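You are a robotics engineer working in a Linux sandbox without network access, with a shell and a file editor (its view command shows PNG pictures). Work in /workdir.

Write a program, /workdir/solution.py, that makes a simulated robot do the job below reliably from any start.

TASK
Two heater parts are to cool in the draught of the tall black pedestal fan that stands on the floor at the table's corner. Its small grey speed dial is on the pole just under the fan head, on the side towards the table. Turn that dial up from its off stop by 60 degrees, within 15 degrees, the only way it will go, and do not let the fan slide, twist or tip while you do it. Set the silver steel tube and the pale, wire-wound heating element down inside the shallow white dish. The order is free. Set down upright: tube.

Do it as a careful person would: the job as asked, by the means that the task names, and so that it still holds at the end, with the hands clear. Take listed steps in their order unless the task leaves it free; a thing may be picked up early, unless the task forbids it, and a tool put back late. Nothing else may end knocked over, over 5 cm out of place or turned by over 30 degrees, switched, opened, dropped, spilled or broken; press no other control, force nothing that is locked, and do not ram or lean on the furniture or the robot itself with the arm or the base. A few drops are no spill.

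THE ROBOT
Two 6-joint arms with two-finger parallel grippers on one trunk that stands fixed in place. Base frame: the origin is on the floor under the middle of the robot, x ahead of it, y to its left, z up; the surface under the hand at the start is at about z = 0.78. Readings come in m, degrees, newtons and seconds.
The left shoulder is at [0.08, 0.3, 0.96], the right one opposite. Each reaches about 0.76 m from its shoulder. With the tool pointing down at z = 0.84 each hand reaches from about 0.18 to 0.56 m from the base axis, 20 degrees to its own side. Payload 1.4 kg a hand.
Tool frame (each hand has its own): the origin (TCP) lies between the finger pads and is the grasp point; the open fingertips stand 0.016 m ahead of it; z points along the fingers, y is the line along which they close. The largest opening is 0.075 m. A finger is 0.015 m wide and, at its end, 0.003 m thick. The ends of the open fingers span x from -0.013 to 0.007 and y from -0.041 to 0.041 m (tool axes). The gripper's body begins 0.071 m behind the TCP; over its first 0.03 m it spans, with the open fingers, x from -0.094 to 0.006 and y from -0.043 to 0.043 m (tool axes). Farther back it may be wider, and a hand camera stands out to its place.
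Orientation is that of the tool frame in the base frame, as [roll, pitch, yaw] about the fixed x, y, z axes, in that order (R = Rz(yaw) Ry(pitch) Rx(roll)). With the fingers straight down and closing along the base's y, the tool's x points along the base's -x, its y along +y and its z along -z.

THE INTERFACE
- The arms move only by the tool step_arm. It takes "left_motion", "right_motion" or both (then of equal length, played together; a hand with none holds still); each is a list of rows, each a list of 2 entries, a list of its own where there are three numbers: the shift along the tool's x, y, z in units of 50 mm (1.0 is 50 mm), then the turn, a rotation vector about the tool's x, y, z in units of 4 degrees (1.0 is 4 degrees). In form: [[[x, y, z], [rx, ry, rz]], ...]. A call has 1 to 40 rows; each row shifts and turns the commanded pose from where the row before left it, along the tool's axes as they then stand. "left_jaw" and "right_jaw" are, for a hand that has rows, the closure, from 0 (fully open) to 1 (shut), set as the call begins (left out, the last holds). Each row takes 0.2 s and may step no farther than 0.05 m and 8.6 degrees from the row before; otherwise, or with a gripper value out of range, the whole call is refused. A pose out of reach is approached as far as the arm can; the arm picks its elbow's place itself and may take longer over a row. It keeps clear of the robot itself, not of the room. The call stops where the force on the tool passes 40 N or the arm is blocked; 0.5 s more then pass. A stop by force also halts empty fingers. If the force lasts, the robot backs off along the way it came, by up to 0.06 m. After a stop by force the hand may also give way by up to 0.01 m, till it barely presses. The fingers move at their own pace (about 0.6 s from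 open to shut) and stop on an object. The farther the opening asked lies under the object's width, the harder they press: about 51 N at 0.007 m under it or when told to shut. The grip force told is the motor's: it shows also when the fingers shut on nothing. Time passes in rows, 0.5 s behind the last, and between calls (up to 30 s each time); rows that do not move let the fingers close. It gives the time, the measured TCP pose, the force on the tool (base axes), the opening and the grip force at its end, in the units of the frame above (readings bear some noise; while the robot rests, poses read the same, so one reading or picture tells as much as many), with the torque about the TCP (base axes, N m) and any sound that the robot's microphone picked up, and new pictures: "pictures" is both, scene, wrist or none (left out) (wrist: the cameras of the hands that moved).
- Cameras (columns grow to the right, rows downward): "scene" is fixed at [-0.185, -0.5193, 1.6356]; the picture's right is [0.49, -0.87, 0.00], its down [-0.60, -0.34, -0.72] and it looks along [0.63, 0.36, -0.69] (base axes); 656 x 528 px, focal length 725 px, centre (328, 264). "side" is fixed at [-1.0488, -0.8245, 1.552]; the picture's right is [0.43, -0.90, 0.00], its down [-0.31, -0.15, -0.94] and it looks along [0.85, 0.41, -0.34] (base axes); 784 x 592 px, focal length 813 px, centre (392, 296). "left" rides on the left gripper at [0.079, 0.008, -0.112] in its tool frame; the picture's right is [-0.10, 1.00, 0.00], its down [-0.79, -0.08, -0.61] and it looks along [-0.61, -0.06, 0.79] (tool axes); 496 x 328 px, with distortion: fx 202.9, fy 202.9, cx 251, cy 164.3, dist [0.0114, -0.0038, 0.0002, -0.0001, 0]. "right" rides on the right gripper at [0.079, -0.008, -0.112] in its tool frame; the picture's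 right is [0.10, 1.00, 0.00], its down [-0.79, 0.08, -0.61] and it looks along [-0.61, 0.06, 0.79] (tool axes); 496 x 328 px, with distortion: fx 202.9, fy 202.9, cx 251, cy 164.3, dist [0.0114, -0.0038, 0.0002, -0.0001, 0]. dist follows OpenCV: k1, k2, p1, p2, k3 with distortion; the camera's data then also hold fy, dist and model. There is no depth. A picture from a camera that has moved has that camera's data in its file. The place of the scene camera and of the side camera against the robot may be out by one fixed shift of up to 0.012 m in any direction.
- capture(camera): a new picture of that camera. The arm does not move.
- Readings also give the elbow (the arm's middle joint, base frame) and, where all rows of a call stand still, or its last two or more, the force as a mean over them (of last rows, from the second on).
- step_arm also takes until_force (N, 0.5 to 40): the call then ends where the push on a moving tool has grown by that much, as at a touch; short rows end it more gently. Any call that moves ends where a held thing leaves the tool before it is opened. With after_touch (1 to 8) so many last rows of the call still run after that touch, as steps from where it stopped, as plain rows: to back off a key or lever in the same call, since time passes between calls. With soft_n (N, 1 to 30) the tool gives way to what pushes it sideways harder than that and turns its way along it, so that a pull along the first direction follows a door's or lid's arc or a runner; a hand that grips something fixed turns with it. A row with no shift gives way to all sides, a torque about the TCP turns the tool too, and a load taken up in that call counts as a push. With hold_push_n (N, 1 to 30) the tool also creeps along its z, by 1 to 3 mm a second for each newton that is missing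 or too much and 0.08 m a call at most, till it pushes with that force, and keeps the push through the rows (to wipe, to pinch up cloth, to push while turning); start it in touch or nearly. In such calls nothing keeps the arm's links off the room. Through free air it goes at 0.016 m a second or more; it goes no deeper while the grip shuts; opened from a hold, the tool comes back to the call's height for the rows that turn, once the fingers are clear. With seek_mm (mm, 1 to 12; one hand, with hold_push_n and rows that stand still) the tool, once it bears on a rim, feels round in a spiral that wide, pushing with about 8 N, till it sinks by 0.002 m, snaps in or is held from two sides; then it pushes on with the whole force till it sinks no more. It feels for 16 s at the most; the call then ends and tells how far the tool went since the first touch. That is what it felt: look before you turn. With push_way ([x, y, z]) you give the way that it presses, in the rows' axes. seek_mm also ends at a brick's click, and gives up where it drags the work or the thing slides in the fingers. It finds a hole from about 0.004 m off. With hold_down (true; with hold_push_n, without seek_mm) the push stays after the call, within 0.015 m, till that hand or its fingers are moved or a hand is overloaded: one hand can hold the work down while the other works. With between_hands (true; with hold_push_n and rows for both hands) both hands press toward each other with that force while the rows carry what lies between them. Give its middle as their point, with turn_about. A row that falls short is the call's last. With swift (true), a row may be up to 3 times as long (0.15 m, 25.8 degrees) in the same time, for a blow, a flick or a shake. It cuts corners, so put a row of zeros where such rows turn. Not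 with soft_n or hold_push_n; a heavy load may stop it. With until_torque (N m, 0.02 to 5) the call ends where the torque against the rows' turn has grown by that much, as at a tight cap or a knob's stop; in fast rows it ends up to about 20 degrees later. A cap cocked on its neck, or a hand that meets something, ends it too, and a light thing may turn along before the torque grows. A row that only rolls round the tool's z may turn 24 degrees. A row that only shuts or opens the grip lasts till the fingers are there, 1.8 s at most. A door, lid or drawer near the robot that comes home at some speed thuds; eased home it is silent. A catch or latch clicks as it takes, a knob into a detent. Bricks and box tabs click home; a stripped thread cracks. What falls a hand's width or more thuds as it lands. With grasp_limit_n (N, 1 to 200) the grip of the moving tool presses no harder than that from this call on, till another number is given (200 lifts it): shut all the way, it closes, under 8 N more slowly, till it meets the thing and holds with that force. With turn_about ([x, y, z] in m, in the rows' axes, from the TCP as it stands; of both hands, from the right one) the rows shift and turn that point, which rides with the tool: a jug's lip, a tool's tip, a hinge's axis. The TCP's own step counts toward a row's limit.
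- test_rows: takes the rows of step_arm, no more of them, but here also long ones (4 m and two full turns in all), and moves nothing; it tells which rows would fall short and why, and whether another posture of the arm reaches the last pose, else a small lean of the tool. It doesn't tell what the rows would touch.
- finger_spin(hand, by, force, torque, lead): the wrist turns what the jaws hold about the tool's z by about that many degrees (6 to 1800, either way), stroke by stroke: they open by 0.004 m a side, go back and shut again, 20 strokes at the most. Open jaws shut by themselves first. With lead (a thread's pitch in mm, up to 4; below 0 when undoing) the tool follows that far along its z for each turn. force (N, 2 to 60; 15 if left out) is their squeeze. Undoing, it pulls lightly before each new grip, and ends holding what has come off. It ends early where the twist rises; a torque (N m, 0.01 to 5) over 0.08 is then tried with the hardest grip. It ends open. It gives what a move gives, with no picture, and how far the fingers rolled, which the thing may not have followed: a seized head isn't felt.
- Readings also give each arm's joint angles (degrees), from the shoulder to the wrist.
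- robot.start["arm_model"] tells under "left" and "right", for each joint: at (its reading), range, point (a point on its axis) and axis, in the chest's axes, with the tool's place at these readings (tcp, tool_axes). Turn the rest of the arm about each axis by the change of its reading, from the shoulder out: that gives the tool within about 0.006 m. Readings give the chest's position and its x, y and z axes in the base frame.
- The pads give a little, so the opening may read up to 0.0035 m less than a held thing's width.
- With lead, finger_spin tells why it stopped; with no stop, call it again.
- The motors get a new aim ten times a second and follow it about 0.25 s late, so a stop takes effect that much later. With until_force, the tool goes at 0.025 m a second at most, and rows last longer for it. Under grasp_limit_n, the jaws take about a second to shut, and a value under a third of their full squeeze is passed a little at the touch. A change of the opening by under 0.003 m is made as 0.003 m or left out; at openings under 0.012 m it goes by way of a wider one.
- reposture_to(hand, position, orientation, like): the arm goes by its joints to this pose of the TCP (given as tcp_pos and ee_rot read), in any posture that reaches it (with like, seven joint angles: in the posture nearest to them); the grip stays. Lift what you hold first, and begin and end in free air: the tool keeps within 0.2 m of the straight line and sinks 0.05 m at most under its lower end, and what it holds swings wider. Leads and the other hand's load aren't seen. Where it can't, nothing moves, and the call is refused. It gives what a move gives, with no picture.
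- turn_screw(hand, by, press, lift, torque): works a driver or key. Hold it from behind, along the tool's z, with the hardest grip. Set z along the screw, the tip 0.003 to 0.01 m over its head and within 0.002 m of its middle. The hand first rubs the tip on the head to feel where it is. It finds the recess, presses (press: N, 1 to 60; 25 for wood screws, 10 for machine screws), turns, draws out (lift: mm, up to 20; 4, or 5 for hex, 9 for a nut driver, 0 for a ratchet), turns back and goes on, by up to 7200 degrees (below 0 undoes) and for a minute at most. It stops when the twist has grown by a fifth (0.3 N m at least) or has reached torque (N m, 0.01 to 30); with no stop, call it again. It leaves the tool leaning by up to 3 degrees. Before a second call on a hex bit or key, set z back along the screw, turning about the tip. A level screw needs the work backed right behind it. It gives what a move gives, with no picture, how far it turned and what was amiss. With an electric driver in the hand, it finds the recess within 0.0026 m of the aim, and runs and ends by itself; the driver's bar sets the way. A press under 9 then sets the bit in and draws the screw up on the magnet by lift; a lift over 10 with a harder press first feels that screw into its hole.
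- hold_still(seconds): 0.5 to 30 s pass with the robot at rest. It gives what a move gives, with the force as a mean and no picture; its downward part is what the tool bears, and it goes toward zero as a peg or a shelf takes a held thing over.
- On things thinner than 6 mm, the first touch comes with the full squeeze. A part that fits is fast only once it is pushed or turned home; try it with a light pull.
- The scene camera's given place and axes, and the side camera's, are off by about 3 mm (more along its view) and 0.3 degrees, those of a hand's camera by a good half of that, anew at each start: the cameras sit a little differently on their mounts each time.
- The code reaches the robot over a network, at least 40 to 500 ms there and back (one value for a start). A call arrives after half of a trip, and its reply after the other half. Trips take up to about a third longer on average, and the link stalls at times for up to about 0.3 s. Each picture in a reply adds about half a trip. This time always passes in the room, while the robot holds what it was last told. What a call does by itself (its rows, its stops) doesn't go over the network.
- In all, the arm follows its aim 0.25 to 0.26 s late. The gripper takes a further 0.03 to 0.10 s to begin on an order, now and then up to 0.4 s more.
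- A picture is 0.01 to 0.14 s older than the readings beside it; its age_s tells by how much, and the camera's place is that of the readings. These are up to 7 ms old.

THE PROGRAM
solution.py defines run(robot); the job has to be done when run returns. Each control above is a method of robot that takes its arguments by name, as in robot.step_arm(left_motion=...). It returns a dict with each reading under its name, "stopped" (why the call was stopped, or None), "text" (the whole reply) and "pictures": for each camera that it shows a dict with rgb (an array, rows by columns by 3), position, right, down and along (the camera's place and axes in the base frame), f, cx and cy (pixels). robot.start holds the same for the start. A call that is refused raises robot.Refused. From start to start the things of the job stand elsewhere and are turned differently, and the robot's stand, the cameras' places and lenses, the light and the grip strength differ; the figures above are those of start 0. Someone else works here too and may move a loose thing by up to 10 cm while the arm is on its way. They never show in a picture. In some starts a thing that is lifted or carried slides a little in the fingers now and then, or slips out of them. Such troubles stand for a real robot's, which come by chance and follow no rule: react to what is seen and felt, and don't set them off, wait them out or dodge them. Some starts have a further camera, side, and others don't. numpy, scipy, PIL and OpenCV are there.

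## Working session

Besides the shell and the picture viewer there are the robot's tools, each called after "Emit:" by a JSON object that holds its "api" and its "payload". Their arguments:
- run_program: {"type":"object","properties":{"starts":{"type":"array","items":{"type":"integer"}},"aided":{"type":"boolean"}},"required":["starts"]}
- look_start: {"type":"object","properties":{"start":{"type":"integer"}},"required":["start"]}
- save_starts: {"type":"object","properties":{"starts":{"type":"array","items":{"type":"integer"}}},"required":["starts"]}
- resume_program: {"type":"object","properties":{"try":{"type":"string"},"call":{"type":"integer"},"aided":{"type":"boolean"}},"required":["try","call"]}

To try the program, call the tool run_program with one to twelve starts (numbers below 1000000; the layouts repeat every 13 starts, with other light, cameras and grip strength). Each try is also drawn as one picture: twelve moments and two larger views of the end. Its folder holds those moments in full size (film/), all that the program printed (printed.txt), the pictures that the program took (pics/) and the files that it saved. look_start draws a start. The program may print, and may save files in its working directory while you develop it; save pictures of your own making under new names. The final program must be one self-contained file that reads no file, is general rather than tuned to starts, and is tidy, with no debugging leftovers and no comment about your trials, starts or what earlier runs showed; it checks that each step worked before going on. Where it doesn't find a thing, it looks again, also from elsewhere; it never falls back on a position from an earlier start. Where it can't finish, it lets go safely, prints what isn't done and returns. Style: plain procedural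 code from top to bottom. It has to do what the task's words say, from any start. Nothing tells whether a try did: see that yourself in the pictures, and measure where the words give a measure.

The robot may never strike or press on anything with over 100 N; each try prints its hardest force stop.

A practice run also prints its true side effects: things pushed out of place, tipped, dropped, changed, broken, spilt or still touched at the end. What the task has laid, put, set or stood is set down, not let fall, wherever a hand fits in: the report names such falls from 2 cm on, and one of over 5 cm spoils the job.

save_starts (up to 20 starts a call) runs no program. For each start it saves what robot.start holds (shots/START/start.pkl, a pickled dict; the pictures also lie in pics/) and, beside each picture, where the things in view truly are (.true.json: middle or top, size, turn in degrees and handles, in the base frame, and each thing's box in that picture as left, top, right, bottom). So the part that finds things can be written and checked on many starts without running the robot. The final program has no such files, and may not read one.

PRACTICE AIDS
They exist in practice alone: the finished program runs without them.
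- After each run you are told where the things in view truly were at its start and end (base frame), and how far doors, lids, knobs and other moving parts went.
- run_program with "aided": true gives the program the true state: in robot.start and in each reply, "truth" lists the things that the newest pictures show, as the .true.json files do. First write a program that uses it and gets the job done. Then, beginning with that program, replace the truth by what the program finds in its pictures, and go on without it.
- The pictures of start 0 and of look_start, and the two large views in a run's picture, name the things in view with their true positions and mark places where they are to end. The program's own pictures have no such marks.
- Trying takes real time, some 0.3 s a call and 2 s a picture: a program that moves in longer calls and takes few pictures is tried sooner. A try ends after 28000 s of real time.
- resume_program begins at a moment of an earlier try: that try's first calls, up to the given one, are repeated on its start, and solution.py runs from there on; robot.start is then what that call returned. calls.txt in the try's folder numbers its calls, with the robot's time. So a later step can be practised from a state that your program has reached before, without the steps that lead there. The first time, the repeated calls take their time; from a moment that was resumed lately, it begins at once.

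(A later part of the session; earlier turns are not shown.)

```bash
cd /workdir; ls; ls dev src runs; wc -l src/* dev/*.py
```

```text
dev
mont.py
pics
runs
shots
solution.py
src
start0
summ.py
v
zoom.py
dev:
__pycache__
a1.py
a10.py
a11.py
a2.py
a3.py
a4.py
a5.py
a6.py
a7.py
a8.py
a9.py
build.py
bundle.pkl
bundle.py
bundle2.pkl
bundle3.pkl
bundle3.py
bundle4.pkl
bundle4.py
core.py
d1.py
dialplan.py
err_002_start0.pkl
err_004_start0.pkl
errstudy.py
g1.py
g2.py
g3.py
harness.py
k1.py
lib.py
m1.py
m2.py
m3.py
main.py
t1.py
tv.py
v1.py
v2.py
v3.py
v4.py
vis.py

runs:
002_start0
003_start0
003_start8
004_start0
004_start8
005_start0
005_start6
005_start8

src:
p1.py
p2.py
   248 src/p1.py
   369 src/p2.py
    13 dev/a1.py
    34 dev/a10.py
    11 dev/a11.py
    25 dev/a2.py
    47 dev/a3.py
     9 dev/a4.py
    17 dev/a5.py
    22 dev/a6.py
    17 dev/a7.py
    10 dev/a8.py
    18 dev/a9.py
     3 dev/build.py
   124 dev/bundle.py
    45 dev/bundle3.py
    28 dev/bundle4.py
   316 dev/core.py
    17 dev/d1.py
    26 dev/dialplan.py
    50 dev/errstudy.py
    11 dev/g1.py
    19 dev/g2.py
    14 dev/g3.py
    46 dev/harness.py
    11 dev/k1.py
    79 dev/lib.py
    22 dev/m1.py
    31 dev/m2.py
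     9 dev/m3.py
   617 dev/main.py
     6 dev/t1.py
    23 dev/tv.py
    10 dev/v1.py
     8 dev/v2.py
    11 dev/v3.py
    11 dev/v4.py
   149 dev/vis.py
  2526 total
```

```bash
cd /workdir; cat src/p1.py
```

```text
import numpy as np
import cv2
from scipy.spatial.transform import Rotation

# ---------------------------------------------------------------- geometry

X, Y, Z = np.eye(3)
TABLE_Z = 0.78


def turn(axis, angle):
    """Rotation matrices about a unit axis; the angle (degrees) may be an array."""
    a = np.radians(np.asarray(angle, float))[..., None, None]
    k = np.cross(np.eye(3), axis)
    return np.eye(3) + np.sin(a) * k + (1 - np.cos(a)) * (k @ k)


def frame(rot, pos):
    rot, pos = np.asarray(rot, float), np.asarray(pos, float)
    out = np.zeros(np.broadcast_shapes(rot.shape[:-2], pos.shape[:-1]) + (4, 4))
    out[..., :3, :3], out[..., :3, 3], out[..., 3, 3] = rot, pos, 1
    return out


def shift(pos):
    return frame(np.eye(3), pos)


def flat(x, y, yaw, z=TABLE_Z):
    """The frame of something that stands on a level surface."""
    return frame(turn(Z, yaw), np.stack(np.broadcast_arrays(x, y, z), -1))


def inverse(pose):
    rot = np.swapaxes(pose[..., :3, :3], -1, -2)
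    return frame(rot, -(rot @ pose[..., :3, 3:])[..., 0])


def carry(pose, points):
    return points @ np.swapaxes(pose[..., :3, :3], -1, -2) + pose[..., None, :3, 3]


def rotvec(rot):
    return Rotation.from_matrix(rot).as_rotvec()


def rotmat(vec):
    return Rotation.from_rotvec(vec).as_matrix()


def yaw_of(pose):
    return np.degrees(np.arctan2(pose[..., 1, 0], pose[..., 0, 0]))


def unit(v):
    return v / np.maximum(np.linalg.norm(v, axis=-1, keepdims=True), 1e-12)


def between(a, b, s):
    """Poses at the fractions s of the straight way from a to b."""
    s = np.asarray(s, float)[:, None]
    vec = rotvec(a[:3, :3].T @ b[:3, :3])
    return frame(a[:3, :3] @ rotmat(s * vec), a[:3, 3] + s * (b[:3, 3] - a[:3, 3]))


def apart(a, b):
    """Distance (m) and angle (degrees) between poses."""
    cos = ((a[..., :3, :3] * b[..., :3, :3]).sum((-1, -2)) - 1) / 2
    return np.linalg.norm(a[..., :3, 3] - b[..., :3, 3], axis=-1), np.degrees(np.arccos(np.clip(cos, -1, 1)))


def combos(*values):
    return [g.ravel() for g in np.meshgrid(*values, indexing="ij")]


# ---------------------------------------------------------------- the arms

HANDS = ("right", "left")
SIDE = {"right": -1, "left": 1}
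UPPER_ARM, FOREARM, FOREARM_OFFSET, WRIST_LINK = 0.264, 0.245, 0.06, 0.074
WRIST_TO_TCP = np.array([0.044, 0, 0.1663])
JOINT_LOW = np.array([-145, -88, 14, -88, -88, -118.0])
JOINT_HIGH = np.array([145, 118, 175, 88, 88, 118.0])
FULL_OPENING = 0.075


def arm_base(hand):
    return np.array([0.06, 0.3 * SIDE[hand], 0.96])


def link_frames(hand, q):
    """Frames of upper arm, forearm, wrist link and tool for joint angles q (the right arm's signs)."""
    q = np.moveaxis(np.asarray(q, float), -1, 0)
    upper = frame(turn(Z, q[0]), arm_base(hand)) @ frame(turn(Y, q[1]), 0.02 * X)
    fore = upper @ frame(turn(Y, q[2]), UPPER_ARM * Z)
    wrist = fore @ frame(turn(Y, q[3]), FOREARM * Z - FOREARM_OFFSET * X) @ shift(WRIST_LINK * Z)
    tool = wrist @ frame(turn(X, q[4]) @ turn(Z, q[5]), 0 * Z) @ shift(WRIST_TO_TCP)
    return upper, fore, wrist, tool


def solve_joints(hand, pose):
    """Joint angles for tool poses, and how many degrees they keep from the limits (below 0: out of reach)."""
    rot = pose[..., :3, :3]
    w = pose[..., :3, 3] - rot @ WRIST_TO_TCP - arm_base(hand)
    q1 = np.degrees(np.arctan2(w[..., 1], w[..., 0]))
    m = turn(Z, -q1) @ rot
    pitch = np.arctan2(m[..., 0, 2], m[..., 2, 2]) % (2 * np.pi)
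    out = np.hypot(w[..., 0], w[..., 1]) - 0.02 - WRIST_LINK * np.sin(pitch)
    up = w[..., 2] - WRIST_LINK * np.cos(pitch)
    fore = np.hypot(FOREARM, FOREARM_OFFSET)
    bend = np.arccos(np.clip((out ** 2 + up ** 2 - UPPER_ARM ** 2 - fore ** 2) / (2 * UPPER_ARM * fore), -1, 1))
    q2 = np.arctan2(out, up) - np.arctan2(fore * np.sin(bend), UPPER_ARM + fore * np.cos(bend))
    q3 = bend + np.arctan2(FOREARM_OFFSET, FOREARM)
    q = np.degrees(np.stack([np.radians(q1), q2, q3, pitch - q2 - q3, -np.arcsin(np.clip(m[..., 1, 2], -1, 1)),
                             np.arctan2(m[..., 1, 0], m[..., 1, 1])], -1))
    return q, np.minimum(q - JOINT_LOW, JOINT_HIGH - q).min(-1)


def beads(a, b, n):
    return np.linspace(np.array(a, float), np.array(b, float), n)


def hand_balls(hand, opening):
    """Balls (x, y, z, radius) in the tool frame that cover the gripper."""
    balls = [beads([-0.044, 0, -0.1, 0.034], [-0.044, 0, -0.166, 0.036], 3),
             beads([0.0, 0.008 * SIDE[hand], -0.12, 0.009], [0.06, 0.008 * SIDE[hand], -0.124, 0.009], 4),
             [[0.087, 0.008 * SIDE[hand], -0.122, 0.018]]]
    for s in (-1, 1):
        y = opening / 2
        balls += [beads([-0.005, s * 0.031, -0.076, 0.015], [-0.082, s * 0.031, -0.076, 0.015], 4),
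                  beads([-0.003, s * (y + 0.012), -0.066, 0.013], [-0.082, s * (y + 0.012), -0.066, 0.013], 4),
                  beads([0.003, s * (y + 0.001), 0.013, 0.003], [-0.002, s * (y + 0.009), -0.046, 0.01], 7),
                  beads([-0.006, s * (y + 0.001), 0.011, 0.003], [-0.058, s * (y + 0.009), -0.048, 0.01], 7)]
    return np.vstack(balls + [[[-0.005, 0, -0.076, 0.015], [-0.082, 0, -0.076, 0.015]]])


LINK_BALLS = (beads([0, 0, 0.05, 0.045], [0, 0, UPPER_ARM, 0.052], 5),
              beads([-FOREARM_OFFSET, 0, 0.03, 0.05], [-FOREARM_OFFSET, 0, FOREARM, 0.042], 6),
              np.array([[-0.03, 0, -0.05, 0.036], [-0.04, 0, 0, 0.036], [-0.07, 0, 0, 0.038]]))


def body_balls(hand, q, opening, load=None):
    """Centres and radii of the balls that cover an arm, its gripper and its load."""
    tool_balls = hand_balls(hand, opening) if load is None else np.vstack([hand_balls(hand, opening), load])
    parts = LINK_BALLS + (tool_balls,)
    centres = [carry(f, b[:, :3]) for f, b in zip(link_frames(hand, q), parts)]
    return np.concatenate(centres, -2), np.concatenate([b[:, 3] for b in parts])


# ---------------------------------------------------------------- obstacles: (shape, frame, size, extra room)

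DIAL_Z, DIAL_OUT, DIAL_RADIUS, DIAL_HALF = 0.955, 0.049, 0.0137, 0.0048
POLE_RADIUS, HEAD_Z, CAGE_OUT, CAGE_RADIUS = 0.0167, 1.171, 0.2, 0.29
TUBE_RADIUS, TUBE_HEIGHT = 0.0177, 0.0955
ELEMENT_HALF = np.array([0.05, 0.0155, 0.0155])
BENCH_WIDTH, POST = 0.367, ([0.078, -0.36, 0], [0.122, -0.315, 1.2])
DISH_HALF, DISH_HEIGHT, DISH_WALL, DISH_FLOOR = np.array([0.095, 0.075]), 0.034, 0.0095, 0.004


def block(pose, low, high, room=0.0):
    low, high = np.array(low, float), np.array(high, float)
    return "block", pose @ shift((low + high) / 2), (high - low) / 2, room


def rod(pose, radius, low, high, room=0.0):
    return "rod", pose @ shift((low + high) / 2 * Z), np.array([radius, (high - low) / 2]), room


def fan_obstacles(fan, room):
    """The fan's frame is on the floor under the pole, with x the way that it blows."""
    head = fan @ frame(turn(Y, 90), HEAD_Z * Z)
    return [rod(fan, POLE_RADIUS, 0, HEAD_Z, room), block(fan, [-0.02, -0.02, 0.91], [0.02, 0.02, 1.0], room + 0.01),
            rod(head, 0.0675, -0.115, 0.12, room), ("cage", head @ shift(CAGE_OUT * Z), None, room)]


def bench_obstacles(bench, room):
    """The bench's frame is at the corner of its top, with x along the edge that faces the fan."""
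    return [block(bench, [0, -1.2, -0.8], [2.5, 0, 0]), block(bench, *POST, room),
            block(bench, [0, -0.9, 0.48], [2.5, -0.327, 0.55], room)]


def thing_obstacles(name, pose, room):
    if name == "tube":
        return [rod(pose, TUBE_RADIUS + 0.001, 0, TUBE_HEIGHT, room)]
    if name == "element":
        return [block(pose, -ELEMENT_HALF * [1, 1, 0], ELEMENT_HALF * [1, 1, 2], room)]
    (a, b), w, h = DISH_HALF, DISH_WALL, DISH_HEIGHT
    return [block(pose, [-a, -b, 0], [a, w - b, h], room), block(pose, [-a, b - w, 0], [a, b, h], room),
            block(pose, [-a, -b, 0], [w - a, b, h], room), block(pose, [a - w, -b, 0], [a, b, h], room)]


ROBOT_OBSTACLES = [block(np.eye(4), [-0.1, -0.43, 0.81], [0.155, 0.43, 0.87], 0.005),
                   rod(shift([-0.02, 0, 0]), 0.05, 0, 1.7, 0.02)]


def distance(obstacle, points):
    shape, pose, size, room = obstacle
    p = (points - pose[:3, 3]) @ pose[:3, :3]
    if shape == "balls":
        return (np.linalg.norm(p[..., None, :] - size[:, :3], axis=-1) - size[:, 3]).min(-1) - room
    if shape == "block":
        d = np.abs(p) - size
    else:
        d = np.stack([np.hypot(p[..., 0], p[..., 1]), np.abs(p[..., 2])], -1)
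        if shape == "rod":
            d = d - size
        else:
            depth = np.interp(d[..., 0], [0.145, 0.235, 0.29], [0.08, 0.062, 0.02])
            d = d - np.stack([np.full_like(depth, CAGE_RADIUS), depth], -1)
    return np.linalg.norm(np.maximum(d, 0), axis=-1) + np.minimum(d.max(-1), 0) - room


def gap(obstacles, centres, radii):
    return np.min([(distance(o, centres) - radii).min(-1) for o in obstacles], axis=0)


def clearance(hand, q, opening, obstacles, load=None):
    return gap(obstacles, *body_balls(hand, q, opening, load))


def plan_joint_path(hand, start, goal, opening, obstacles, load=None, wish=0.03):
    """Tool poses along a clear way through joint space, by up to two random waypoints; None if there is none."""
    weight = np.array([1, 1, 0.8, 0.5, 0.4, 0.25]) / 120
    least = min(clearance(hand, np.array([start, goal]), opening, obstacles, load).min() - 0.002, 0.005)

    def cost(a, b):
        a, b = np.broadcast_arrays(np.atleast_2d(a), np.atleast_2d(b))
        length = np.linalg.norm((b - a) * weight, axis=-1)
        free = clearance(hand, np.linspace(a, b, 24), opening, obstacles, load)
        near = (np.maximum(1 - free / wish, 0) ** 2).mean(0)
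        return np.where(free.min(0) < least, np.inf, length * (1 + 10 * near))

    rng = np.random.default_rng(1)
    via = start + rng.random((400, 1)) * (goal - start) + rng.normal(size=(400, 6)) * rng.random((400, 1)) * 40
    via = np.clip(via, JOINT_LOW + 8, JOINT_HIGH - 8)
    via = np.vstack([(start + goal) / 2, via[clearance(hand, via, opening, obstacles, load) > wish / 2][:120]])
    first, last = cost(start, via), cost(via, goal)
    i, j = combos(np.argsort(first + 0.8 * np.linalg.norm((via - goal) * weight, axis=1))[:10],
                  np.argsort(last + 0.8 * np.linalg.norm((via - start) * weight, axis=1))[:10])
    total = np.r_[first + last, first[i] + cost(via[i], via[j]) + last[j] + 0.05]
    i, j = np.r_[np.arange(len(via)), i], np.r_[np.arange(len(via)), j]
    best = np.argmin(total)
    if not np.isfinite(total[best]):
        return None
    stops = [start, via[i[best]], via[j[best]], goal]
    return link_frames(hand, np.vstack([np.linspace(a, b, 40) for a, b in zip(stops, stops[1:])]))[3]
```

```bash
cd /workdir; cat src/p2.py
```

```text
# ---------------------------------------------------------------- what is believed
# One Gaussian holds the place (x, y, yaw) of each object, the pose error of each fixed camera, and for each arm its
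# joint offsets, its joint slack, a shift of the whole arm, and the error of its camera's mount.

THINGS = ("dish", "tube", "element")
OBJECTS = ("fan", "bench") + THINGS
SIZES = {"right": 21, "left": 21, "scene": 6, "side": 6, **dict.fromkeys(OBJECTS, 3)}
SLOT = {name: np.arange(end - size, end) for (name, size), end in zip(SIZES.items(), np.cumsum(list(SIZES.values())))}
SLACK = np.array([0.2, 0.3, 0.35, 0.55, 0.45, 0.35])


def read_pose(reply, hand):
    rot = Rotation.from_euler("xyz", reply[hand + "_ee_rot"], degrees=True).as_matrix()
    return frame(rot, reply[hand + "_tcp_pos"])


def first_belief(reply):
    """The arms read best where they start: there the shift of the whole arm cancels the joint offsets."""
    spread = np.eye(sum(SIZES.values()))
    for name in ("scene", "side"):
        spread[SLOT[name], SLOT[name]] = [0.005] * 3 + [0.006] * 3
    for hand in HANDS:
        slot = SLOT[hand]
        spread[slot, slot] = np.r_[0.8, 0.5, 0.6, 1.8, 2.8, 2.8, SLACK, [0.002] * 3, [0.003] * 3, [0.0015] * 3]
        q = solve_joints(hand, read_pose(reply, hand))[0]
        tips = link_frames(hand, q + np.vstack([np.zeros(6), np.eye(6)]))[3][:, :3, 3]
        spread[slot[12:15]] -= (tips[1:] - tips[0]).T @ spread[slot[:6]]
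    return np.zeros(len(spread)), spread @ spread.T


def true_pose(state, hand, reading):
    """Where the tool really is when it reads as this pose."""
    error = state[..., SLOT[hand]]
    q = solve_joints(hand, reading)[0] + error[..., :6] + error[..., 6:12]
    return shift(error[..., 12:15]) @ link_frames(hand, q)[3]


def reading_joints(state, hand, pose):
    """What the joints read when the tool really is at this pose."""
    error = state[SLOT[hand]]
    return solve_joints(hand, shift(-error[12:15]) @ pose)[0] - error[:6] - error[6:12]


def place_of(state, name):
    return flat(*np.moveaxis(state[..., SLOT[name]], -1, 0), z=0.0 if name == "fan" else TABLE_Z)


def camera_of(state, view):
    error = state[..., SLOT[view["name"]][-6:]]
    camera = view["camera"] @ frame(rotmat(error[..., :3]), error[..., 3:])
    if view["name"] not in HANDS:
        return camera
    return true_pose(state, view["name"], view["reading"]) @ inverse(view["reading"]) @ camera


def assume(belief, slot, mean, spread):
    """A belief in which these entries are started afresh."""
    state, cov = belief[0].copy(), belief[1].copy()
    state[slot], cov[slot], cov[:, slot] = mean, 0, 0
    cov[slot, slot] = np.square(spread)
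    return state, cov


def loosen(belief, slot, keep, spread):
    """A belief in which these entries have wandered: they keep a share of their value and gain some doubt."""
    state, cov = belief[0].copy(), belief[1].copy()
    state[slot] *= keep
    cov[slot] *= keep
    cov[:, slot] *= keep
    cov[slot, slot] += np.square(spread)
    return state, cov


# ---------------------------------------------------------------- pictures


def project(view, camera, points):
    """Pixels of points; those behind or far beside the lens land outside the picture."""
    p = carry(inverse(camera), points)
    xy = p[..., :2] / np.maximum(p[..., 2:], 0.005)
    r = np.minimum(xy[..., :1] ** 2 + xy[..., 1:] ** 2, 3)
    return xy * (1 + view["dist"][0] * r + view["dist"][1] * r * r) * view["focal"] + view["centre"]


def sample(image, pixels):
    """Interpolated picture values at pixels of any array shape; zero outside."""
    points = np.clip(pixels, -9, 9999).reshape(-1, 2).astype(np.float32)
    grid = np.pad(points, ((0, 512 - len(points) % 512), (0, 0))).reshape(-1, 512, 2)
    values = cv2.remap(image, grid, None, cv2.INTER_LINEAR).reshape(grid.shape[0] * 512, -1)
    return values[:len(points)].reshape(pixels.shape[:-1] + image.shape[2:])


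def corners(low, high):
    return np.stack(combos(*zip(low, high)), -1).astype(float)


def cover(view, pose, points, grow=3):
    """Mark as hidden the part of the picture that the convex body with these corners takes up."""
    pixels = np.clip(project(view, view["camera"], carry(pose, points)), -4000, 4000)
    hull = cv2.convexHull(pixels.round().astype(np.int32))
    cv2.fillConvexPoly(view["free"], hull, 0)
    cv2.polylines(view["free"], [hull], True, 0, 2 * grow + 1)


def make_view(reply, name):
    """A picture (as logarithms, so that light does not matter) with its camera, and with the robot masked out."""
    picture = reply["pictures"][name]
    rgb = picture["rgb"].astype(np.float32)
    axes = Rotation.from_matrix(np.array([picture[k] for k in ("right", "down", "along")]).T).as_matrix()
    view = {"name": name, "camera": frame(axes, picture["position"]), "dist": picture.get("dist", (0, 0)),
            "centre": np.array([picture["cx"], picture["cy"]]),
            "focal": np.array([picture["f"], picture.get("fy", picture["f"])]),
            "image": np.log(cv2.GaussianBlur(rgb, (0, 0), 0.6) + 10),
            "free": np.pad(np.ones(np.subtract(rgb.shape[:2], 4), np.float32), 2)}
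    if name in HANDS:
        tool = view["reading"] = read_pose(reply, name)
        half = reply[name + "_width"] / 2
        finger = np.vstack([corners([-0.006, half, 0.015], [0.007, half + 0.003, 0.015]),
                            corners([-0.08, half, -0.075], [0.009, half + 0.022, -0.061])])
        for body in (finger, finger * [1, -1, 1], corners([-0.094, -0.046, -0.09], [0.009, 0.046, -0.061])):
            cover(view, tool, body)
        return view
    for hand in HANDS:
        centres, radii = body_balls(hand, solve_joints(hand, read_pose(reply, hand))[0], reply[hand + "_width"])
        sizes = picture["f"] * (radii + 0.004) / np.maximum(carry(inverse(view["camera"]), centres)[:, 2], 0.1)
        for pixel, size in zip(np.clip(project(view, view["camera"], centres), -4000, 4000), sizes):
            cv2.circle(view["free"], pixel.astype(int).tolist(), int(size), 0, -1)
    return view


# ---------------------------------------------------------------- edge models
# A model gives, for an eye in the object's frame, one row for each point on an edge: its place, the edge's
# direction, and what lies to the left of it as the eye sees it (1: the brighter side, -1: the darker, 0: either).


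def circle(radius, z, count=24):
    a = np.linspace(0, 2 * np.pi, count, endpoint=False)
    return np.stack([radius * np.cos(a), radius * np.sin(a), np.full(count, z)], -1)


def rectangle(a, b, z):
    return np.array([[-a, -b, z], [a, -b, z], [a, b, z], [-a, b, z]])


def lathe(*rings):
    return np.vstack([circle(radius, z) for radius, z in rings])


def facing(points, height):
    """Points turned from about z to about x, at this height."""
    return points[:, [2, 0, 1]] + height * Z


def trace(path, sign, step, closed=True):
    path = np.vstack([path, path[:1]] if closed else [path])
    way = np.r_[0, np.cumsum(np.linalg.norm(np.diff(path, axis=0), axis=1))]
    count = max(int(round(way[-1] / step)), 1)
    marks = (np.arange(count) + 0.5) / count * way[-1]
    points = np.stack([np.interp(marks, way, c) for c in path.T], -1)
    return np.c_[points, unit(np.diff(path, axis=0))[np.searchsorted(way, marks) - 1], np.full(count, sign)]


def outline(points, eye, sign, step, along=None):
    """The silhouette of a convex body, with the body to its left; if an axis is given, only the parts along it."""
    ahead = unit(points.mean(0) - eye)
    right = unit(np.cross(ahead, [0.3, 0.2, 1]))
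    rays = (points - eye) / np.maximum((points - eye) @ ahead, 0.005)[:, None]
    plane = np.stack([rays @ right, rays @ np.cross(right, ahead)], -1).astype(np.float32)
    edges = trace(points[cv2.convexHull(plane, returnPoints=False)[:, 0]], sign, step)
    return edges if along is None else edges[np.abs(edges[:, 3:6] @ along) > 0.9]


def fan_edges(eye):
    box = np.vstack([corners(-half, half) for half in [0.03, 0.03, 0.055] - 0.008 * (1 - np.eye(3))]) + DIAL_Z * Z
    motor = facing(lathe((0.055, -0.115), (0.0675, -0.071), (0.0675, 0.1), (0.052, 0.115)), HEAD_Z)
    edges = [outline(lathe((POLE_RADIUS, 0.1), (POLE_RADIUS, 0.88)), eye, -1, 0.025, Z),
             outline(lathe((POLE_RADIUS, 1.02), (POLE_RADIUS, 1.07)), eye, -1, 0.012, Z),
             trace(circle(0.2, 0.017), 0, 0.045), outline(box, eye, -1, 0.007), outline(motor, eye, -1, 0.02)]
    sight = eye - [DIAL_OUT, 0, DIAL_Z]
    if np.linalg.norm(sight) < 0.35:
        rims = [(DIAL_RADIUS - inset, DIAL_OUT + s * (DIAL_HALF - 0.002 + inset)) for s in (-1, 1) for inset in (0, 0.002)]
        edges.append(outline(facing(lathe(*rims), DIAL_Z), eye, 0, 0.002))
        if unit(sight)[0] > 0.1:
            for centre in circle(0.0256, 0, 6)[:4]:
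                edges.append(trace(facing(rectangle(0.0099, 0.0054, 0.0316) + centre, DIAL_Z), 1, 0.004))
    return np.vstack(edges)


def bench_edges(eye):
    rim = np.array([[0, -BENCH_WIDTH, 0], [0, 0, 0], [0.9, 0, 0]])
    post = corners(POST[0], POST[1]).clip(max=0.3)
    return np.vstack([trace(rim, -1, 0.015, False), outline(post, eye, 0, 0.04, Z)])


def dish_edges(eye):
    foot = trace(rectangle(*(DISH_HALF - 0.006), 0), 1, 0.016)
    foot = foot[(np.cross(foot[:, 3:6], Z) * unit(eye - foot[:, :3])).sum(1) > 0.35]
    return np.vstack([trace(rectangle(*DISH_HALF, DISH_HEIGHT), 1, 0.01),
                      trace(rectangle(*(DISH_HALF - DISH_WALL), DISH_HEIGHT), -1, 0.01), foot])


def tube_edges(eye):
    body = outline(lathe((TUBE_RADIUS, 0.004), (TUBE_RADIUS, TUBE_HEIGHT)), eye, -1, 0.005)
    mouth = trace(circle(TUBE_RADIUS - 0.0016, TUBE_HEIGHT), -1, 0.004)
    return np.vstack([body[body[:, 2] < TUBE_HEIGHT - 0.003], mouth])


def element_edges(eye):
    middle = ELEMENT_HALF[2] * Z
    edges = [outline(corners([-0.042, -0.0142, -0.0142], [0.042, 0.0142, 0.0142]) + middle, eye, 0, 0.006, X)]
    for side in turn(X, [0, 90, 180, 270]):
        if unit(eye - middle) @ side[:, 2] > 0.55:
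            coil = trace(rectangle(0.038, 0.009, 0.0095) @ side.T + middle, -1, 0.006)
            plates = trace(rectangle(0.0417, 0.012, 0.0155) @ side.T + middle, -1, 0.003)
            edges += [coil[np.abs(coil[:, 3]) > 0.9], plates[np.abs(plates[:, 3]) < 0.1]]
    return np.vstack(edges)


MODELS = {"fan": fan_edges, "bench": bench_edges, "dish": dish_edges, "tube": tube_edges, "element": element_edges}


# ---------------------------------------------------------------- fitting the models to pictures


def edge_pixels(view, eye, edges):
    """Where the edge points lie in the picture and the direction to their left; eye: the camera in their frame."""
    pixels = project(view, eye, edges[:, :3])
    along = unit(project(view, eye, edges[:, :3] + 0.001 * edges[:, 3:6]) - pixels)
    return pixels, np.stack([along[..., 1], -along[..., 0]], -1)


def find_edges(view, eye, edges, reach):
    """For each edge point: its pixel and normal, how far along the normal an edge lies, and how clear that is."""
    pixels, normals = edge_pixels(view, eye, edges)
    marks = np.arange(-reach - 1.5, reach + 1.6, 0.5)
    line = pixels[:, None] + marks[:, None] * normals[:, None]
    beside = normals[:, None, ::-1] * [1, -1]
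    colours = sum(sample(view["image"], line + k * beside) for k in (-1, 0, 1)) / 3
    step, sign = colours[:, 4:] - colours[:, :-4], edges[:, 6:]
    strength = np.where(sign == 0, np.sqrt((step ** 2).mean(-1)), step.mean(-1) * sign)
    strength *= sample(view["free"], line[:, 2:-2]) > 0.99
    marks, left, middle, right = marks[3:-3], strength[:, :-2], strength[:, 1:-1], strength[:, 2:]
    peaks = np.where((middle > left) & (middle >= right), np.tanh(middle / 0.12), 0)
    rows, best = np.arange(len(edges)), np.argmax(peaks * np.exp(-(marks / reach) ** 2), 1)
    a, b, c = left[rows, best], middle[rows, best], right[rows, best]
    offsets = marks[best] + 0.25 * (a - c) / np.minimum(a - 2 * b + c, -1e-9)
    return pixels, normals, np.clip(offsets, -reach, reach), np.maximum(peaks[rows, best], 0)


def object_obstacles(state, name, room):
    pose = place_of(state, name)
    if name in THINGS:
        return thing_obstacles(name, pose, room)
    return fan_obstacles(pose, room) if name == "fan" else bench_obstacles(pose, room)


def visible_edges(state, view, name, known):
    """The edges of an object that are in the picture and hidden neither by the robot nor by a known object."""
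    camera, pose = camera_of(state, view), place_of(state, name)
    edges = MODELS[name]((inverse(pose) @ camera)[:3, 3])
    edges = edges[sample(view["free"], project(view, camera, carry(pose, edges[:, :3]))) > 0.99]
    points = carry(pose, edges[:, :3])[:, None]
    rays = camera[:3, 3] - points
    steps = np.r_[np.arange(0.008, 0.1, 0.008), np.arange(0.1, 1.3, 0.025)][:, None]
    rays = points + unit(rays) * np.minimum(steps, np.linalg.norm(rays, axis=-1, keepdims=True))
    shades = ROBOT_OBSTACLES[:1] + [o for other in known for o in object_obstacles(state, other, -0.002)]
    if name == "fan":
        shades.append(rod(pose @ frame(turn(Y, 90), DIAL_Z * Z), DIAL_RADIUS - 0.002, DIAL_OUT - 0.003, DIAL_OUT + 0.003))
    return edges[np.all([distance(o, rays).min(1) > -0.001 for o in shades], 0)]


def evidence_maps(view):
    """Half-size maps of how much an edge of each direction and kind stands out, for 5 tolerances."""
    image, maps = cv2.pyrDown(view["image"]), []
    gx, gy = cv2.Sobel(image, cv2.CV_32F, 1, 0) / 4, cv2.Sobel(image, cv2.CV_32F, 0, 1) / 4
    for a in np.arange(16) * np.pi / 8:
        across, along = gx * np.cos(a) + gy * np.sin(a), gy * np.cos(a) - gx * np.sin(a)
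        skew = 2 * np.sqrt((along ** 2).mean(-1))
        maps.append([across.mean(-1) - skew, np.sqrt((across ** 2).mean(-1)) - skew])
    maps = np.tanh(np.maximum(np.array(maps, np.float32), 0) / 0.1).reshape((32,) + image.shape[:2])
    free = cv2.erode(view["free"], np.ones((3, 3)))[::2, ::2]
    levels = []
    for size in (1, 3, 5, 9, 15):
        kernel = cv2.getStructuringElement(cv2.MORPH_ELLIPSE, (size, size))
        spread = np.array([cv2.blur(cv2.dilate(m * free, kernel), (size, size)) for m in maps])
        spread = spread.reshape((16, 2) + free.shape)
        levels.append((100 * free * (spread - 0.7 * spread.mean(0) - 0.2)).astype(np.int8))
    return np.array(levels)


def match(view, name, eyes, metres, pixels, most=50):
    """Scores for many poses of the camera in an object's frame, with a tolerance in metres plus pixels."""
    if "evidence" not in view:
        view["evidence"] = evidence_maps(view)
    height, width = view["evidence"].shape[-2:]
    scores, groups = np.zeros(len(eyes)), np.round(unit(eyes[:, :3, 3]) * 5) @ [1, 11, 121]
    for group in np.unique(groups):
        members = np.flatnonzero(groups == group)
        edges = MODELS[name](eyes[members, :3, 3].mean(0))
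        edges = edges[::len(edges) // most + 1]
        spots, normals = edge_pixels(view, eyes[members], edges)
        ranges = np.linalg.norm(edges[:, :3] - eyes[members, None, :3, 3], axis=-1)
        level = np.searchsorted([1.5, 3, 6, 11], pixels + metres * view["focal"][0] / ranges)
        way = np.round(np.arctan2(normals[..., 1], normals[..., 0]) * 8 / np.pi).astype(int) + 8 * (edges[:, 6] < 0)
        u, v = np.moveaxis(np.clip(spots / 2 + 0.5, 0, [width - 1, height - 1]).astype(int), -1, 0)
        scores[members] = view["evidence"][level, way % 16, (edges[:, 6] == 0) * 1, v, u].mean(1) / 100
    return scores


def eyes_of(states, view, name):
    return inverse(place_of(states, name)) @ camera_of(states, view)


def refine(belief, state, views, names, known, reaches=(6, 4, 3, 2, 2)):
    """Fit the edges from this state on. Returns the new belief, a score, and each object's (found, visible) edges."""
    mean, cov = belief
    prior, nudges = np.linalg.inv(cov), 0.01 * np.sqrt(np.diag(cov))
    for index, reach in enumerate(reaches):
        if index in (0, 2):
            parts = [(view, name, visible_edges(state, view, name, known)) for view in views for name in names]
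        hessian, pull, tally = prior.copy(), prior @ (mean - state), {name: np.zeros(2) for name in names}
        for view, name, edges in parts:
            if len(edges) < 4:
                continue
            slot = np.r_[SLOT[view["name"]], SLOT[name]]
            pixels, normals, offsets, clear = find_edges(view, eyes_of(state, view, name), edges, reach)
            moved = project(view, eyes_of(state + np.diag(nudges)[slot], view, name), edges[:, :3])
            slopes = ((moved - pixels) * normals).sum(-1) / nudges[slot, None]
            weights = clear / (1 + (3 * offsets / reach) ** 2) * min(0.6, 40 / len(edges))
            hessian[np.ix_(slot, slot)] += slopes * weights @ slopes.T
            pull[slot] += slopes @ (weights * offsets)
            tally[name] += (clear * np.exp(-(offsets / 1.5) ** 2)).sum(), len(edges)
        state = state + np.linalg.solve(hessian, pull)
    score = sum(found - 0.3 * visible for found, visible in tally.values()) - (state - mean) @ prior @ (state - mean)
    return (state, np.linalg.inv(hessian)), score, tally


def align(belief, views, names, known):
    """Search the likely states for the one that fits the pictures best, and refine it."""
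    rng, (mean, cov) = np.random.default_rng(0), belief
    root, draws = np.linalg.cholesky(cov), np.zeros((1, len(mean)))
    for width, tolerance in ((1.1, 7), (0.4, 4), (0.2, 2)):
        draws = np.vstack([draws, np.repeat(draws, 600 // len(draws), 0) + width * rng.normal(size=(600, len(mean)))])
        states = mean + draws @ root.T
        scores = sum(match(view, name, eyes_of(states, view, name), 0, tolerance, 90) for view in views for name in names)
        draws = draws[np.argsort(-scores)[:20]]
    starts = [mean] + list(mean + draws[:2] @ root.T)
    return max((refine(belief, start, views, names, known) for start in starts), key=lambda fit: fit[1])


def search(belief, views, name, places, step, swing, count=4):
    """The best few distinct places (x, y, yaw) for an object, from a grid with these steps (m, degrees)."""
    (state, cov), rng = belief, np.random.default_rng(0)
    doubts = [view["focal"][0] * (0.017 * np.sqrt(cov[np.ix_(*[SLOT[view["name"]][3:12]] * 2)].sum() / 3) if
              view["name"] in HANDS else 0.004) for view in views]

    def score(places, metres):
        states = np.tile(state[:1], (len(places), 1))
        poses = inverse(flat(*places.T, z=place_of(state, name)[2, 3]))
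        return sum(match(view, name, poses @ camera_of(state, view), metres, doubt) for view, doubt in zip(views, doubts))

    scores, found = score(places, 0.6 * step), []
    for _ in range(3 * count):
        best = places[np.argmax(scores)]
        scores[np.linalg.norm(places[:, :2] - best[:2], axis=1) < 1.6 * step] -= 0.3 * scores.max()
        near = best + rng.uniform(-1, 1, (150, 3)) * [step, step, swing]
        near_scores = score(near, 0.15 * step)
        found.append((near_scores.max(), near[np.argmax(near_scores)]))
    return [place for _, place in sorted(found, key=lambda f: -f[0])[:count]]
```

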